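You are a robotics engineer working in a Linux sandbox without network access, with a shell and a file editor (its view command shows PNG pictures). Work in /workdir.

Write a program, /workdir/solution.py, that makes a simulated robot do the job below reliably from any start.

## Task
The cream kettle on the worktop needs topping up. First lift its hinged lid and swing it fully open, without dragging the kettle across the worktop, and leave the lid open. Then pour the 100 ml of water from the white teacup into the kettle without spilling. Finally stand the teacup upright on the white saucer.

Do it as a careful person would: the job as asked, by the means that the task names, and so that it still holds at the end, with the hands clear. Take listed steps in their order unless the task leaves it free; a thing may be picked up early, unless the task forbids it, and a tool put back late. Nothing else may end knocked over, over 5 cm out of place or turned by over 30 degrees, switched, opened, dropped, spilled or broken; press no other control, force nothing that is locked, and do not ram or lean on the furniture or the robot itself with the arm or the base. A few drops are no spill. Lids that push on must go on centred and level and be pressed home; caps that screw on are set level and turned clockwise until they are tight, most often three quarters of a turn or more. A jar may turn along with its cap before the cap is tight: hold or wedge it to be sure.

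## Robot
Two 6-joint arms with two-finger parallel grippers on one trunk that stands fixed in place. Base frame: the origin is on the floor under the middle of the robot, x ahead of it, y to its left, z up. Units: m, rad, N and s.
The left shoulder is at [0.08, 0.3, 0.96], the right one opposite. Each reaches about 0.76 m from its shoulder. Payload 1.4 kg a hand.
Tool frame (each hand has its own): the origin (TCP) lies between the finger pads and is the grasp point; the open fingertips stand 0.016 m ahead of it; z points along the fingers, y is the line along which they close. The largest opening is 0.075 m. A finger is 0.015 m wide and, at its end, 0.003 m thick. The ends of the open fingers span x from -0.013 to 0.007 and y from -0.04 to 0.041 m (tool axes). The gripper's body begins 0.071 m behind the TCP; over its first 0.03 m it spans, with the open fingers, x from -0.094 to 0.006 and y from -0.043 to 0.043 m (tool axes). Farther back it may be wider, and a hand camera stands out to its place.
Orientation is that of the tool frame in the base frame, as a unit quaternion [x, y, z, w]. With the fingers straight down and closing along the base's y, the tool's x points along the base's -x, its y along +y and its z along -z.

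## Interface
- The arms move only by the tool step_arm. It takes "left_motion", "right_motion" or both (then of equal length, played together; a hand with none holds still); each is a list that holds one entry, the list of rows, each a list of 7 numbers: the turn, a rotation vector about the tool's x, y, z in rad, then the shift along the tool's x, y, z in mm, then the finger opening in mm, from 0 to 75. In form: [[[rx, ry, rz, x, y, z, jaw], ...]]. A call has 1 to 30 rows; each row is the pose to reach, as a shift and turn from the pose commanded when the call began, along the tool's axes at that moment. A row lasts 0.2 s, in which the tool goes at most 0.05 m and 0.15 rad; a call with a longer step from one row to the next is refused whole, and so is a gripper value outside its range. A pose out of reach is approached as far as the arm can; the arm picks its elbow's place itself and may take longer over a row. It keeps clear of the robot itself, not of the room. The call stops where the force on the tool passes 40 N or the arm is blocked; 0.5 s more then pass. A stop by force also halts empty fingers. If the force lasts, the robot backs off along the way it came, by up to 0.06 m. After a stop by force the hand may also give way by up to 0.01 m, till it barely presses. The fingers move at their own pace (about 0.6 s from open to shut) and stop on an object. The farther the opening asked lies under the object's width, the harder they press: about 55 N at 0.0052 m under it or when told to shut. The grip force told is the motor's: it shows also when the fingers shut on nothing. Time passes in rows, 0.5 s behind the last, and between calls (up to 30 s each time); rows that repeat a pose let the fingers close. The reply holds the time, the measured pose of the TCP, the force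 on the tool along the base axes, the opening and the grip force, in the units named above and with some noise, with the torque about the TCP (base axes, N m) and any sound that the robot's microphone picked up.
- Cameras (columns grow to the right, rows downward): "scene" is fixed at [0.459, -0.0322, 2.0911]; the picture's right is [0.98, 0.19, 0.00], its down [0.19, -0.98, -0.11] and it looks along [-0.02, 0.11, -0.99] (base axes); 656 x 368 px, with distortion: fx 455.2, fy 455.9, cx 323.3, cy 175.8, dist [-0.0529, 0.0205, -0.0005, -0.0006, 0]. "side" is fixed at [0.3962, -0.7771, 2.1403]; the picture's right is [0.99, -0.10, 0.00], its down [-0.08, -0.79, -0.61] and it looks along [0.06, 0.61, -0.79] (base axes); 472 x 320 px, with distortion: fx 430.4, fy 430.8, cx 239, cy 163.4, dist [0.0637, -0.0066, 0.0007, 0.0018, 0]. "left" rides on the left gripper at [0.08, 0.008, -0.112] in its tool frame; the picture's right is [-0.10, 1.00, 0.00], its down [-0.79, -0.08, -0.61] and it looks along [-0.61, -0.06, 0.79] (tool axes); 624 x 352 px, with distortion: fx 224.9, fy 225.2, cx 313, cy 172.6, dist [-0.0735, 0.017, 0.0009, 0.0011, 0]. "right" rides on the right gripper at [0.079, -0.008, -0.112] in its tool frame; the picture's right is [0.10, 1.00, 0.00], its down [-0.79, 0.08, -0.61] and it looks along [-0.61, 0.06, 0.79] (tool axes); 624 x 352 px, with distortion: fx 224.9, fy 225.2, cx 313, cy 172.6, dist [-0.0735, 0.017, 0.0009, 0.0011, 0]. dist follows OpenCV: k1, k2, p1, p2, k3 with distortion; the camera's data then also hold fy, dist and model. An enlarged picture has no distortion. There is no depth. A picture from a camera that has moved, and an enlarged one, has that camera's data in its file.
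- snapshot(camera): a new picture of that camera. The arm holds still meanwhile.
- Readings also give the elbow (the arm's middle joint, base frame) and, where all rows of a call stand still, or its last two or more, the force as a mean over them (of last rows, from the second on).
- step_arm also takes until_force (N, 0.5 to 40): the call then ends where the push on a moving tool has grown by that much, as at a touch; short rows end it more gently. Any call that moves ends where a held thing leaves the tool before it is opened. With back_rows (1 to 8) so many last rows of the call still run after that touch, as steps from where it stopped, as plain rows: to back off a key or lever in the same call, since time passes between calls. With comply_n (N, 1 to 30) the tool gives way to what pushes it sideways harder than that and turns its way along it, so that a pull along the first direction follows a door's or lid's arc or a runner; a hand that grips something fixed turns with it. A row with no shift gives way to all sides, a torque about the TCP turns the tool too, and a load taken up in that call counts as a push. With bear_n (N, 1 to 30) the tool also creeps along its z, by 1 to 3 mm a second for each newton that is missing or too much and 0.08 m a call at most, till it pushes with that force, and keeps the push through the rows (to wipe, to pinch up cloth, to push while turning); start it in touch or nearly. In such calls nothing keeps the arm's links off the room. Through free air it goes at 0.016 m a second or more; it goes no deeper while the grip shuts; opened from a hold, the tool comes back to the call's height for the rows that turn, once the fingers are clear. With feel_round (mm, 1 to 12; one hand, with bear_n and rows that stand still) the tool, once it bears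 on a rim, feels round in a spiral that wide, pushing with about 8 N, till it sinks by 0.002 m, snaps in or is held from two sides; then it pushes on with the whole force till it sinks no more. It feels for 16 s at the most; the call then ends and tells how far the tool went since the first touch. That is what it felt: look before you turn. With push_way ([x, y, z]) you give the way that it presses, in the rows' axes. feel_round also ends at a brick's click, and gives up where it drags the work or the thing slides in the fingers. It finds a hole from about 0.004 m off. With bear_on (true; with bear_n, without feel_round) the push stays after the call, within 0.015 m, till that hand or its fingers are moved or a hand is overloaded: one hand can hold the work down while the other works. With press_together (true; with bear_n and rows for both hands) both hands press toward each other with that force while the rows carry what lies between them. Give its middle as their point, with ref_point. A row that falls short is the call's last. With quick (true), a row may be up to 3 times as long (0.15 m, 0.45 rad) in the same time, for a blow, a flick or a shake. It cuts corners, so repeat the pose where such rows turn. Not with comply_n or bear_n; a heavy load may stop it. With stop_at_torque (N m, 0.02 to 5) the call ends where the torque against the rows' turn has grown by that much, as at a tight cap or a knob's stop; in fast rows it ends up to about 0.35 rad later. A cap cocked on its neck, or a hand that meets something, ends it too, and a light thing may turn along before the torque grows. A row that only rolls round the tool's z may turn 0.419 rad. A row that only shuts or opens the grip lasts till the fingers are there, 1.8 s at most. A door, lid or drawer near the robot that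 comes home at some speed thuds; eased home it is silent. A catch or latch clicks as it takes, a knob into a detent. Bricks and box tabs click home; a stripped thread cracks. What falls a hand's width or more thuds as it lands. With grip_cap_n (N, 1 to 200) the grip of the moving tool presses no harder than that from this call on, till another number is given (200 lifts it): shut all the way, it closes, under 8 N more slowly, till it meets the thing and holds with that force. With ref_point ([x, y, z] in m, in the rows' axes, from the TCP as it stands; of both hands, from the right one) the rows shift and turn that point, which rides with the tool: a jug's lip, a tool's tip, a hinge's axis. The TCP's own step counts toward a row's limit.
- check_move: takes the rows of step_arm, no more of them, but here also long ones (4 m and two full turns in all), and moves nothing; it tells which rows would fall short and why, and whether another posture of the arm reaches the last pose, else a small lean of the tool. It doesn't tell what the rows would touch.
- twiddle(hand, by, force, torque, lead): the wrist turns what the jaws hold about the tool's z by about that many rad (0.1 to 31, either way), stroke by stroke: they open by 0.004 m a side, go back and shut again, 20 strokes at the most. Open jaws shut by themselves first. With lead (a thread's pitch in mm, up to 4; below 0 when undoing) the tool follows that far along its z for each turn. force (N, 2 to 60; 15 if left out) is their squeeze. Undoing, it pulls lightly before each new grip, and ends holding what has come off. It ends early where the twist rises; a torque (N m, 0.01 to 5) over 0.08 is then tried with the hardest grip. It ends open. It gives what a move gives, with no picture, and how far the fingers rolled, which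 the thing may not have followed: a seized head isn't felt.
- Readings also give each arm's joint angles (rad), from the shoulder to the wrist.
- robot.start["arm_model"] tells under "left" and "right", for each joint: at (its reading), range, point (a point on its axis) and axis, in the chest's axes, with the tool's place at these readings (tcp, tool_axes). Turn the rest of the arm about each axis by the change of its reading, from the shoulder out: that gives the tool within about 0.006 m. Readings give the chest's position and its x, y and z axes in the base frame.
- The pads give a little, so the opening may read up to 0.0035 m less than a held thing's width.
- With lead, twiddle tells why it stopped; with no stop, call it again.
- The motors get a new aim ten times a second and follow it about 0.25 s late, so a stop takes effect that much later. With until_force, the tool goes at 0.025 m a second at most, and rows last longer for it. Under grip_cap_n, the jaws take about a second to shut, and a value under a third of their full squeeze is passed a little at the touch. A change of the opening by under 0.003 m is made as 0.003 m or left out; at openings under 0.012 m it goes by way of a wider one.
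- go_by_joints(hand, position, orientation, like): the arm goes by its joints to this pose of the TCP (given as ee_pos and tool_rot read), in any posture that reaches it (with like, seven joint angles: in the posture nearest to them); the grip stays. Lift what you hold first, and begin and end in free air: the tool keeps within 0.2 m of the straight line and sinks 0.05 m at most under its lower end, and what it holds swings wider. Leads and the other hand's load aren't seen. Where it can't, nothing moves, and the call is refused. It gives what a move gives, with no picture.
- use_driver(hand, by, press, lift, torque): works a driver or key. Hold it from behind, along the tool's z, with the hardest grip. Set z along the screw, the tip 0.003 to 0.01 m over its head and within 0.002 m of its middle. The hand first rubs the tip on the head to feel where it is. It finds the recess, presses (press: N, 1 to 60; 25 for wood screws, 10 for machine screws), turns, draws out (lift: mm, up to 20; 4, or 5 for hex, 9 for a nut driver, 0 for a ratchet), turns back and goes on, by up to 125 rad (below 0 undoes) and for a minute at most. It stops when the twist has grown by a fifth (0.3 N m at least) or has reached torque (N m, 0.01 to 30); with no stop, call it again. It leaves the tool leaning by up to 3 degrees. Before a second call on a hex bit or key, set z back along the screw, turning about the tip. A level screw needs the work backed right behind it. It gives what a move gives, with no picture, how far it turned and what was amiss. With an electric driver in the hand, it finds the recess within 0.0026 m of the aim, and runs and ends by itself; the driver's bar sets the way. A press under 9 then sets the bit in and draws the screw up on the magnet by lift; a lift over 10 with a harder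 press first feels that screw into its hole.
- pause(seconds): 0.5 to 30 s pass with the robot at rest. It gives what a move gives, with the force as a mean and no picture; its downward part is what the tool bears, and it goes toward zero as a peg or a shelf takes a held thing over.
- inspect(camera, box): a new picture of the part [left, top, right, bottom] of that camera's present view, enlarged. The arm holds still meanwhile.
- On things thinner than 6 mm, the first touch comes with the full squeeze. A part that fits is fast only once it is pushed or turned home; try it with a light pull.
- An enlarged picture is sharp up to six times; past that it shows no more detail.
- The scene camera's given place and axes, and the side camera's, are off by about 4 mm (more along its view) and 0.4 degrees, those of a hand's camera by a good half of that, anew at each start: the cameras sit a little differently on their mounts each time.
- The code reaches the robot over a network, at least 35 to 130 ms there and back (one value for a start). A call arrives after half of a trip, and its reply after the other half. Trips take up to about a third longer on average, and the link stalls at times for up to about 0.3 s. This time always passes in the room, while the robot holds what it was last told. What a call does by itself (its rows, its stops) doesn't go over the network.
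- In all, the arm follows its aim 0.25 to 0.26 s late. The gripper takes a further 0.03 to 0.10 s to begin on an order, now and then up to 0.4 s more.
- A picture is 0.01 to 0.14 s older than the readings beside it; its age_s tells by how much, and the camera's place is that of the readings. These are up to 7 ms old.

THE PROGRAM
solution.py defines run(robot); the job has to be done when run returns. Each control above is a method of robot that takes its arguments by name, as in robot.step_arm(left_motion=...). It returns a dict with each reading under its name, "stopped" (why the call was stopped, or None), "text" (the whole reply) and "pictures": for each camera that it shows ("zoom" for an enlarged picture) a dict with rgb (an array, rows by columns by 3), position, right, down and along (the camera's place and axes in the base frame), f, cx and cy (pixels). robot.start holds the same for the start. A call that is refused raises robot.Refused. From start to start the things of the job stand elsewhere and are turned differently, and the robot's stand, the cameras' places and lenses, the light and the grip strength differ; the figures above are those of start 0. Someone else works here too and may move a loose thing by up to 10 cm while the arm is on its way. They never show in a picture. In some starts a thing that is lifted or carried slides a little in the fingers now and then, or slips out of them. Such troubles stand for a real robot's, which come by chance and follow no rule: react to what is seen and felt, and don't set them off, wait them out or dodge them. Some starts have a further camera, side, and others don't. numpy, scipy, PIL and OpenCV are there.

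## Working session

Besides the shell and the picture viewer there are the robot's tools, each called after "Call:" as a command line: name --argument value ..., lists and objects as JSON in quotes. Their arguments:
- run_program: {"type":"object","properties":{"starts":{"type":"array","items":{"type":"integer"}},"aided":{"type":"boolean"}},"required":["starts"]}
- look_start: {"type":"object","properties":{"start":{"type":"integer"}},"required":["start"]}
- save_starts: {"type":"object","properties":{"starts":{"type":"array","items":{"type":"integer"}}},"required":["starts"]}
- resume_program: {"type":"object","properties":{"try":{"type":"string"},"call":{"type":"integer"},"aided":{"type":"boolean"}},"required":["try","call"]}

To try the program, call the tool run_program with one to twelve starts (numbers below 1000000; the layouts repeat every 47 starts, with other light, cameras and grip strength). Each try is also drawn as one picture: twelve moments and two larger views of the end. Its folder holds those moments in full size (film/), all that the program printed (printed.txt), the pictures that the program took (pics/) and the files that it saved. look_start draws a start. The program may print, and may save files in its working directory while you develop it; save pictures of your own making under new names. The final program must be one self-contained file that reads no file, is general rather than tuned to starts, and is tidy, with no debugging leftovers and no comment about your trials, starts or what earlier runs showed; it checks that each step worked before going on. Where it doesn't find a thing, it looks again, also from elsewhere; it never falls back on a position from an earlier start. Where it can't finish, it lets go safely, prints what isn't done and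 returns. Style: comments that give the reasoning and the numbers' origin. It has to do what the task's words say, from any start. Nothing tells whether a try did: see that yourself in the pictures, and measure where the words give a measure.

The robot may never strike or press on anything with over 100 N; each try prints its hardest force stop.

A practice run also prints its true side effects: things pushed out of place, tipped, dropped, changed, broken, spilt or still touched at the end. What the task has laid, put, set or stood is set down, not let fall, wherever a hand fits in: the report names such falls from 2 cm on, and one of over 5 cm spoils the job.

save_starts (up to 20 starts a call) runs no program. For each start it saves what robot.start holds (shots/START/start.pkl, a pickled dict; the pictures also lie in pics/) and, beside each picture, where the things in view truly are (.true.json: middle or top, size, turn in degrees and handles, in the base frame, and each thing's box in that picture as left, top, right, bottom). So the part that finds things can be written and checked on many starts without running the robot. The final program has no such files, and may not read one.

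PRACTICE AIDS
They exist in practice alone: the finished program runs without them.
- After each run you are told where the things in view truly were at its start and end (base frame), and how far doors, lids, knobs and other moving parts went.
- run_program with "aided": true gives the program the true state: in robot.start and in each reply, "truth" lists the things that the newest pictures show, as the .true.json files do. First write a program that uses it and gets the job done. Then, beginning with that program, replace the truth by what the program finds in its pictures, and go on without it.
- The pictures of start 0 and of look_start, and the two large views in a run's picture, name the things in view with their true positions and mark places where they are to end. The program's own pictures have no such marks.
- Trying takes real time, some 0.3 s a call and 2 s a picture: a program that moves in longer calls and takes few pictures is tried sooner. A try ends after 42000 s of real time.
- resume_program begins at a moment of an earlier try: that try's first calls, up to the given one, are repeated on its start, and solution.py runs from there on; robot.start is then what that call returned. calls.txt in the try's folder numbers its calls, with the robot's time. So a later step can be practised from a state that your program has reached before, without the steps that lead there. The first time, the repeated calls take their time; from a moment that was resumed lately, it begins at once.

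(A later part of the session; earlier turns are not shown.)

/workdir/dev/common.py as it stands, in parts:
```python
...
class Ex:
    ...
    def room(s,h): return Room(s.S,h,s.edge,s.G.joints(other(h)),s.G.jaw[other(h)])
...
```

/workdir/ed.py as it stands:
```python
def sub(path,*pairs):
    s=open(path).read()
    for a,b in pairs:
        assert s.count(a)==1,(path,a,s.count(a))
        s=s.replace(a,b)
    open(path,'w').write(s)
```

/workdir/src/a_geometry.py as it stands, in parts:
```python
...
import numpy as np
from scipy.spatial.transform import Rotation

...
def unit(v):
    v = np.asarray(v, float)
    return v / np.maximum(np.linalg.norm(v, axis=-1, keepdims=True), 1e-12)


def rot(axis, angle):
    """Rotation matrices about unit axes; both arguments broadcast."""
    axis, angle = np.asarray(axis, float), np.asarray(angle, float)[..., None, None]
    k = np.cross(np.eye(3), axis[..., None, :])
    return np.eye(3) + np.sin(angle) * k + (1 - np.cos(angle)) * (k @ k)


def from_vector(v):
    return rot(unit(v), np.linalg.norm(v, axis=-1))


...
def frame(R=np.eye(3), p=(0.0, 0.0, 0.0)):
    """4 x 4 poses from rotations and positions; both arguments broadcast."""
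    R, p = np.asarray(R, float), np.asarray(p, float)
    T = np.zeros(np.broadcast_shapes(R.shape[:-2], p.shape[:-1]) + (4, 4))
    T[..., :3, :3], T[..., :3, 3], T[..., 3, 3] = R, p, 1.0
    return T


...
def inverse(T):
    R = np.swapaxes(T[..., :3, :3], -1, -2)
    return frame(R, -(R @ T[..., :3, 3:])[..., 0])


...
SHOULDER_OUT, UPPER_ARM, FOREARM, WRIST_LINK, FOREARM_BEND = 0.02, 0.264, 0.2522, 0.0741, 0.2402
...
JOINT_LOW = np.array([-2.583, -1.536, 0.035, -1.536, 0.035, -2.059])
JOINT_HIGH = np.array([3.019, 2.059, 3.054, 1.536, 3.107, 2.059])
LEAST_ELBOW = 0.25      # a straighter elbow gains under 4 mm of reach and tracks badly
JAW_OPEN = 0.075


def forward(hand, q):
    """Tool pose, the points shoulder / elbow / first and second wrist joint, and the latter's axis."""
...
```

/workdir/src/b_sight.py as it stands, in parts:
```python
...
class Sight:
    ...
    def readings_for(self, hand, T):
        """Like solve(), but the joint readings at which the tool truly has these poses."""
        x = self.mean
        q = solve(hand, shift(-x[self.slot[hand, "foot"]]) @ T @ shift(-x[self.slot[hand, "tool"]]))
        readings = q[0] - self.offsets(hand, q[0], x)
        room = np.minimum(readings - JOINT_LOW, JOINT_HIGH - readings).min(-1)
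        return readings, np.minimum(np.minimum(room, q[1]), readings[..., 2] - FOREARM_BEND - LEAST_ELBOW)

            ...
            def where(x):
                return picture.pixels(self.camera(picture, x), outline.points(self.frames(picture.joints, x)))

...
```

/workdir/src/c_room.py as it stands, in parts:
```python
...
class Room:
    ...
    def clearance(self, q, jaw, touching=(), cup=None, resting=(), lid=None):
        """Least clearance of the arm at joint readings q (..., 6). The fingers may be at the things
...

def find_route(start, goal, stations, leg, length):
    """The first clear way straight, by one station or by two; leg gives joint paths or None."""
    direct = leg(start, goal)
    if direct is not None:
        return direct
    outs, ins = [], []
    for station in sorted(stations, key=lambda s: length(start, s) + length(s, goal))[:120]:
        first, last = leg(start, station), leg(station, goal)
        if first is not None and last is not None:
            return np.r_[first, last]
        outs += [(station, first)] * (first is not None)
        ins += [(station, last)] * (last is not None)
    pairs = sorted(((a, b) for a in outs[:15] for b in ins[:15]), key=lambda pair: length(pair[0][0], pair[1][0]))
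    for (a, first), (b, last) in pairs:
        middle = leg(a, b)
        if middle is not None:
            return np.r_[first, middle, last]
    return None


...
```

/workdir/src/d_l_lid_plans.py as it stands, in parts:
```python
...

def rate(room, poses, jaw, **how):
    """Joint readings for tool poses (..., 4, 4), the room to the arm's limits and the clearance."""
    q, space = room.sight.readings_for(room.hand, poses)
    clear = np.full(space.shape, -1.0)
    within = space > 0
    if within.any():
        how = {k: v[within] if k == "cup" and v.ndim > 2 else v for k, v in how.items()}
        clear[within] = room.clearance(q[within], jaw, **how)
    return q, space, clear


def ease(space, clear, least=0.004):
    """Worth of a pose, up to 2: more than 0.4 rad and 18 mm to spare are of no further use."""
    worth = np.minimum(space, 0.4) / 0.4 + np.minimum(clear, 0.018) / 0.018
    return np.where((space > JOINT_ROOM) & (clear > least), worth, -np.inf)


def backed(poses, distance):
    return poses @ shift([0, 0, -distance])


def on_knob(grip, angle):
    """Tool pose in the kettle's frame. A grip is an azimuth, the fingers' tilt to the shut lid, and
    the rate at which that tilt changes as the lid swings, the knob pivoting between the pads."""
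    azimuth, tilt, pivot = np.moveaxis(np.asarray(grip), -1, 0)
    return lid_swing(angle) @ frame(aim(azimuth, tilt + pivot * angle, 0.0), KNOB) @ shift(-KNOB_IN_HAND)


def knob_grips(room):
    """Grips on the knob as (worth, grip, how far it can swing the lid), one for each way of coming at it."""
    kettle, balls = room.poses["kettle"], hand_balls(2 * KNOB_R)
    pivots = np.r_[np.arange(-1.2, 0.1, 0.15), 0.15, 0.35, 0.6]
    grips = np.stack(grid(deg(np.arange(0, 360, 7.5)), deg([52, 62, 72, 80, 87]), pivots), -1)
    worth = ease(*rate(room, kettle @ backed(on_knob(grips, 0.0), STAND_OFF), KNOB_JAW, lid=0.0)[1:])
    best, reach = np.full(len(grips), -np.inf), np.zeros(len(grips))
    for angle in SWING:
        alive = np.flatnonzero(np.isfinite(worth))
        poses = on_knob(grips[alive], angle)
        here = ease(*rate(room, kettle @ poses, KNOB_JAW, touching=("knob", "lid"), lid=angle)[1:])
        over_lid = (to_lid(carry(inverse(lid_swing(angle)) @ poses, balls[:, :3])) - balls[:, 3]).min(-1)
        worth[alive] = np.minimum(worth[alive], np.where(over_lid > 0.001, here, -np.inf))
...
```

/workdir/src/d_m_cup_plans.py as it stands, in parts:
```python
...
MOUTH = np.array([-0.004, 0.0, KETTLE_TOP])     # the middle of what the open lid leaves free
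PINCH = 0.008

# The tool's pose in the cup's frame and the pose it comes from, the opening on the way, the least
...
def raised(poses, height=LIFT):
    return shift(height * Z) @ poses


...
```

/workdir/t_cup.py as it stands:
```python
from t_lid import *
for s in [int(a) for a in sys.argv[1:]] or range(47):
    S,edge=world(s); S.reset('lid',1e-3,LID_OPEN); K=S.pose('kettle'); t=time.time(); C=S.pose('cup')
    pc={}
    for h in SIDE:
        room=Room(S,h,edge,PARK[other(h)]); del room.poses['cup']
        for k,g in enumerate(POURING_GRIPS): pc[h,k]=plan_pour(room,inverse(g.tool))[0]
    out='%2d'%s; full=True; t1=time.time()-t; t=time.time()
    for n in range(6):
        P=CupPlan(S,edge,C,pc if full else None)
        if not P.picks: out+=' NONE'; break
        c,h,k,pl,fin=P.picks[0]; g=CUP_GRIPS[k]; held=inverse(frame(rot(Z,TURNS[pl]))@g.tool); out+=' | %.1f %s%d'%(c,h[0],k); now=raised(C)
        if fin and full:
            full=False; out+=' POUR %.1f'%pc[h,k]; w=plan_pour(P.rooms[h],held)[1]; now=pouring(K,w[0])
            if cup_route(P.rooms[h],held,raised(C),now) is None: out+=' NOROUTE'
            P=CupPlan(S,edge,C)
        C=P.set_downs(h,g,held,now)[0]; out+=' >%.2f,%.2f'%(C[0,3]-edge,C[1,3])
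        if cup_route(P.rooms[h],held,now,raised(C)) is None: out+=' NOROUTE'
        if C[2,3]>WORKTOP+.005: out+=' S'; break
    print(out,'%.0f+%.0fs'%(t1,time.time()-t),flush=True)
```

```bash
cd /workdir && python - <<'EOF'
from ed import sub
s=open('src/c_room.py').read()
s=s[:s.index('def find_route(')]+'''def rate(room, poses, jaw, **how):
    """Joint readings for tool poses (..., 4, 4), the room to the arm's limits and the clearance."""
    q, space = room.sight.readings_for(room.hand, poses)
    clear = np.full(space.shape, -1.0)
    within = space > 0
    if within.any():
        clear[within] = room.clearance(q[within], jaw, **how)
    return q, space, clear


TRAVEL_GAP = 0.03       # sought on the way: about twice the worst error of tracking and calibration
JOINT_ROOM = 0.04       # kept to the joints' ends, for corrections
JOINT_WEIGHTS = np.array([0.5, 0.5, 0.4, 0.22, 0.2, 0.12])     # m that the hand moves for 1 rad, roughly


def find_route(ends, stations, line, judge):
    """The cheapest joint path between two ends, through a roadmap of stations whose legs are tried
    only when needed. line gives count steps from one station to another; judge gives their joint
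    readings, room to the limits and clearance."""
    _, end_space, end_clear = judge(ends)

    def tolls(nodes):
        q, space, clear = judge(nodes)
        toll = 1 + 30 * np.maximum(1 - clear / TRAVEL_GAP, 0) ** 2 + 30 * np.maximum(0.2 - space, 0)
        allowed = (clear > min(0.01, end_clear.min() - 0.003)) & (space >= min(JOINT_ROOM, end_space.min() - 0.02))
        return q, np.where(allowed, toll, np.inf)

    def leg(a, b, length):
        path, toll = tolls(line(a, b, int(length / 0.012) + 3))
        steps = np.linalg.norm(np.diff(path, axis=0) * JOINT_WEIGHTS, axis=1)
        return path, steps.sum() * toll.mean() + 1e-6 if steps.max() < 0.06 else np.inf

    length = np.linalg.norm(np.diff(judge(ends)[0], axis=0) * JOINT_WEIGHTS)
    path, price = leg(*ends, length)
    if price < 1.3 * length + 0.02:
        return path
    nodes = np.concatenate([ends, stations[np.isfinite(tolls(stations)[1])][:600]])
    q, toll = tolls(nodes)
    lengths = cdist(q * JOINT_WEIGHTS, q * JOINT_WEIGHTS)
    prices = lengths * np.minimum(toll[:, None], toll) + 0.01
    linked = lengths.argsort(1).argsort(1) < np.where(np.arange(len(q)) < 2, 50, 14)[:, None]
    linked[0, 1] = True
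    legs, found = {}, None
    for _ in range(250):
        total, before = dijkstra(np.where(linked | linked.T, prices, np.inf), indices=1, return_predecessors=True)
        if not np.isfinite(total[0]):
            break
        chain = [0]
        while chain[-1] != 1:
            chain.append(before[chain[-1]])
        untried = [pair for pair in zip(chain, chain[1:]) if pair not in legs]
        for a, b in untried:
            path, prices[a, b] = leg(nodes[a], nodes[b], lengths[a, b])
            legs[a, b], legs[b, a], prices[b, a] = path, path[::-1], prices[a, b]
        if not untried:
            found = np.concatenate([legs[pair] for pair in zip(chain, chain[1:])])
            if linked[np.ix_(chain, chain)].all():
                break
            linked[np.ix_(chain, chain)] = True     # look for short cuts
    return found


def scatter(count):
    """Shares of the way and scales for random stations, which lie closer at the ends, where it is tight."""
    random = np.random.default_rng(1)
    share = np.clip(random.uniform(-0.35, 1.35, (count, 1)), 0, 1)
    scale = np.where((share == 0) | (share == 1), random.uniform(0.2, 1.0, (count, 1)), 1.0)
    return share, scale * random.normal(0, 1, (count, 6))


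def free_route(room, start, goal, jaw):
    """Joint path of an empty hand."""
    def judge(q):
        space = np.minimum(q - JOINT_LOW, JOINT_HIGH - q).min(-1)
        return q, np.minimum(space, q[:, 2] - FOREARM_BEND - LEAST_ELBOW), room.clearance(q, jaw)

    share, noise = scatter(1200)
    stations = start + share * (goal - start) + noise * [0.25, 0.35, 0.3, 0.3, 0.25, 0.25]
    return find_route(np.array([start, goal]), stations, np.linspace, judge)


def cup_route(room, held, start, goal):
    """Joint path that carries the cup between two poses and tilts it no more than they do."""
    def judge(cups):
        return rate(room, cups @ inverse(held), PINCH, cup=held)

    # The stations' headings follow the joints, since the shorter way round may be past the wrist's end.
    share, noise = scatter(2400)
    q = judge(np.array([start, goal]))[0]
    swept = forward(room.hand, q[0] + share * (q[1] - q[0]))[0] @ held
    yaws = np.arctan2(swept[:, 1, 0] - swept[:, 0, 1], swept[:, 0, 0] + swept[:, 1, 1]) + 0.35 * noise[:, 3]
    ups = unit(Z + np.maximum(1 - 2 * share, 0) * (start[:3, 2] - Z) + np.maximum(2 * share - 1, 0) * (goal[:3, 2] - Z))
    places = start[:3, 3] + share * (goal[:3, 3] - start[:3, 3]) + noise[:, :3] * [0.09, 0.09, 0.06]
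    stations = frame(from_vector(np.cross(Z, ups)) @ rot(Z, yaws), places)
    return find_route(np.array([start, goal]), stations, between, judge)
'''
open('src/c_room.py','w').write(s)
s=open('src/d_l_lid_plans.py').read()
s=s[:s.index('def rate(')]+s[s.index('def ease('):]
open('src/d_l_lid_plans.py','w').write(s)
sub('src/d_m_cup_plans.py',('PINCH = 0.008\n',''))
sub('src/a_geometry.py',('JAW_OPEN = 0.075\n','JAW_OPEN, PINCH = 0.075, 0.008      # the latter about what the jaws stand at with the cup\n'),
 ('from scipy.spatial.transform','from scipy.sparse.csgraph import dijkstra\nfrom scipy.spatial.distance import cdist\nfrom scipy.spatial.transform'))
sub('t_cup.py',("if cup_route(P.rooms[h],held,raised(C),now) is None: out+=' NOROUTE'","out+=rt(P.rooms[h],held,raised(C),now)"),
("if cup_route(P.rooms[h],held,now,raised(C)) is None: out+=' NOROUTE'","out+=rt(P.rooms[h],held,now,raised(C))"),
("for s in [","""def rt(room,held,a,b):
    t=time.time(); p=cup_route(room,held,a,b)
    if p is None: return ' NOROUTE'
    c=room.clearance(p,PINCH,cup=held); x=forward(room.hand,p)[0][:,:3,3]
    return ' [%.0f %.0f %.0fcm %.0fs]'%(c.min()*1000,np.percentile(c,15)*1000,100*np.linalg.norm(np.diff(x,axis=0),axis=1).sum(),time.time()-t)
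for s in ["""))
EOF
export OMP_NUM_THREADS=1 OPENBLAS_NUM_THREADS=1;  (timeout 570 python t_cup.py $(seq 0 23) > /tmp/a.txt & timeout 570 python t_cup.py $(seq 24 46) > /tmp/b.txt; wait); cat /tmp/a.txt /tmp/b.txt | sed 's/ >[-0-9.,]*//g; s/| [0-9.]* /|/g'
```

```text
 0 |l8 [33 37 24cm 1s] |l1 POUR 0.6 [17 32 31cm 1s] [17 35 56cm 1s] S 7+5s
 1 |l1 POUR 0.7 [17 28 38cm 1s] [17 38 34cm 1s] S 7+4s
 2 |l7 [45 57 17cm 1s] |r2 POUR 1.0 [17 31 58cm 2s] [17 31 27cm 1s] S 12+8s
 3 |l7 [45 45 4cm 0s] |l1 POUR 0.9 [17 35 47cm 1s] [17 31 40cm 1s] S 7+7s
 4 |r1 POUR 2.8 [13 33 32cm 1s] [13 40 57cm 1s] S 5+5s
 5 |l8 [42 45 24cm 1s] |l2 POUR 0.6 [17 30 31cm 1s] [17 37 64cm 2s] S 6+8s
 6 |l5 [45 49 19cm 1s] |r2 POUR 1.6 [16 28 68cm 2s] [16 36 37cm 1s] S 2+7s
 7 |l2 POUR 0.6 [17 28 34cm 1s] [17 44 80cm 2s] S 5+7s
 8 |l5 [45 55 29cm 1s] |r1 POUR 0.9 [17 40 39cm 1s] [17 38 46cm 1s] S 6+7s
 9 |l8 [44 46 20cm 0s] |r2 POUR 0.7 [17 30 40cm 1s] [17 31 35cm 1s] S 6+5s
10 |l8 [45 45 19cm 0s] |r2 POUR 0.5 [17 31 59cm 2s] [17 48 35cm 1s] S 8+7s
11 |l4 [44 45 12cm 0s] |r1 POUR 0.6 [17 32 30cm 1s] [17 39 50cm 1s] S 7+5s
12 |r8 [45 55 33cm 1s] |r2 POUR 1.4 [17 28 42cm 1s] [17 34 41cm 1s] S 3+7s
13 |l4 [30 42 2cm 0s] |l4 [24 30 56cm 1s] |r2 POUR 0.5 [17 30 36cm 1s] [17 39 35cm 1s] S 9+5s
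14 |l4 [43 44 20cm 1s] |r2 POUR 0.9 [17 31 50cm 2s] [17 56 45cm 1s] S 5+7s
15 |l5 [22 46 26cm 1s] |r2 POUR 1.6 [17 26 64cm 1s] [17 39 33cm 1s] S 10+7s
16 |l8 [45 56 25cm 1s] |l2 POUR 0.7 [17 31 33cm 1s] [17 25 64cm 2s] S 7+6s
17 |l1 POUR 0.8 [17 36 43cm 1s] [17 29 32cm 1s] |r0 [33 34 30cm 0s] S 7+5s
18 |l0 [45 45 21cm 0s] |r2 POUR 0.8 [17 32 61cm 2s] [17 45 43cm 1s] S 5+6s
19 |l4 [45 57 18cm 1s] |r2 POUR 1.9 [17 45 83cm 3s] [17 41 43cm 1s] S 2+9s
20 |l8 [45 47 27cm 1s] |r2 POUR 0.7 [17 35 44cm 1s] [17 31 35cm 1s] S 6+7s
21 |l4 [45 45 11cm 0s] |l2 POUR 1.0 [17 40 48cm 1s] [17 38 42cm 1s] S 3+6s
22 |l8 [45 45 15cm 0s] |r2 POUR 0.5 [17 43 66cm 2s] [17 46 44cm 1s] S 9+6s
23 |l2 POUR 0.7 [17 30 46cm 2s] [17 35 40cm 1s] S 4+6s
24 |l6 [45 45 3cm 0s] |r1 POUR 0.7 [17 32 61cm 2s] [17 37 33cm 1s] S 8+6s
25 |l1 POUR 1.2 [17 39 30cm 1s] [17 29 65cm 2s] |r1 [31 32 18cm 0s] S 9+6s
26 |l4 [45 45 6cm 0s] |l1 POUR 0.6 [17 45 47cm 1s] [17 29 33cm 1s] S 8+5s
27 |l1 POUR 1.1 [17 31 49cm 1s] [17 33 30cm 1s] S 7+5s
28 |l5 [45 57 24cm 1s] |r1 POUR 0.7 [17 29 25cm 1s] [17 44 47cm 1s] S 7+6s
29 |l1 POUR 1.3 [17 35 40cm 1s] [17 34 33cm 1s] S 5+4s
30 |l7 [45 49 15cm 1s] |l2 POUR 0.5 [17 34 39cm 1s] [17 42 74cm 3s] S 7+9s
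31 |l4 [42 43 14cm 0s] |l2 POUR 2.4 [17 32 41cm 1s] [17 28 65cm 1s] S 6+8s
32 |l8 [33 36 14cm 0s] |l2 POUR 1.6 [15 35 39cm 1s] [15 30 74cm 2s] S 4+6s
33 |l0 [45 45 5cm 0s] |r1 POUR 0.6 [17 31 31cm 1s] [17 31 48cm 1s] S 7+5s
34 |l0 [45 45 18cm 0s] |l2 POUR 0.6 [17 29 35cm 1s] [17 36 49cm 1s] S 5+6s
35 |l8 [45 45 10cm 0s] |l2 POUR 0.7 [17 30 31cm 1s] [17 31 75cm 3s] S 7+8s
36 |l5 [25 37 38cm 1s] |r2 POUR 0.6 [17 41 30cm 1s] [17 34 43cm 1s] S 5+6s
37 |l5 [45 58 34cm 0s] |l2 POUR 5.8 [8 30 46cm 1s] [8 30 45cm 2s] |r0 [33 35 38cm 0s] S 1+8s
38 |l7 [45 49 17cm 1s] |l2 POUR 0.6 [17 30 35cm 1s] [17 26 64cm 2s] S 11+8s
39 |l8 [45 55 28cm 1s] |l2 POUR 0.7 [17 38 34cm 1s] [17 35 63cm 1s] S 3+7s
40 |l3 [45 45 6cm 0s] |l2 POUR 1.6 [17 32 36cm 1s] [17 29 61cm 1s] S 2+7s
41 |l5 [45 57 27cm 1s] |l1 POUR 0.9 [17 29 35cm 1s] [17 33 41cm 1s] S 7+6s
42 |l1 POUR 1.1 [17 32 57cm 1s] [17 31 31cm 1s] |r0 [31 33 30cm 0s] S 7+6s
43 |l5 [45 45 10cm 0s] |l8 [31 45 28cm 1s] |r2 POUR 0.5 [17 27 62cm 2s] [17 34 32cm 1s] S 8+7s
44 |r0 [45 45 3cm 0s] |r2 POUR 1.9 [14 28 29cm 1s] [14 28 71cm 2s] S 6+8s
45 |l5 [30 35 28cm 0s] |r2 POUR 0.8 [17 29 30cm 1s] [17 31 52cm 1s] S 6+7s
46 |l7 [45 45 11cm 0s] |l2 POUR 0.5 [17 34 43cm 1s] [17 28 36cm 1s] S 5+6s
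```

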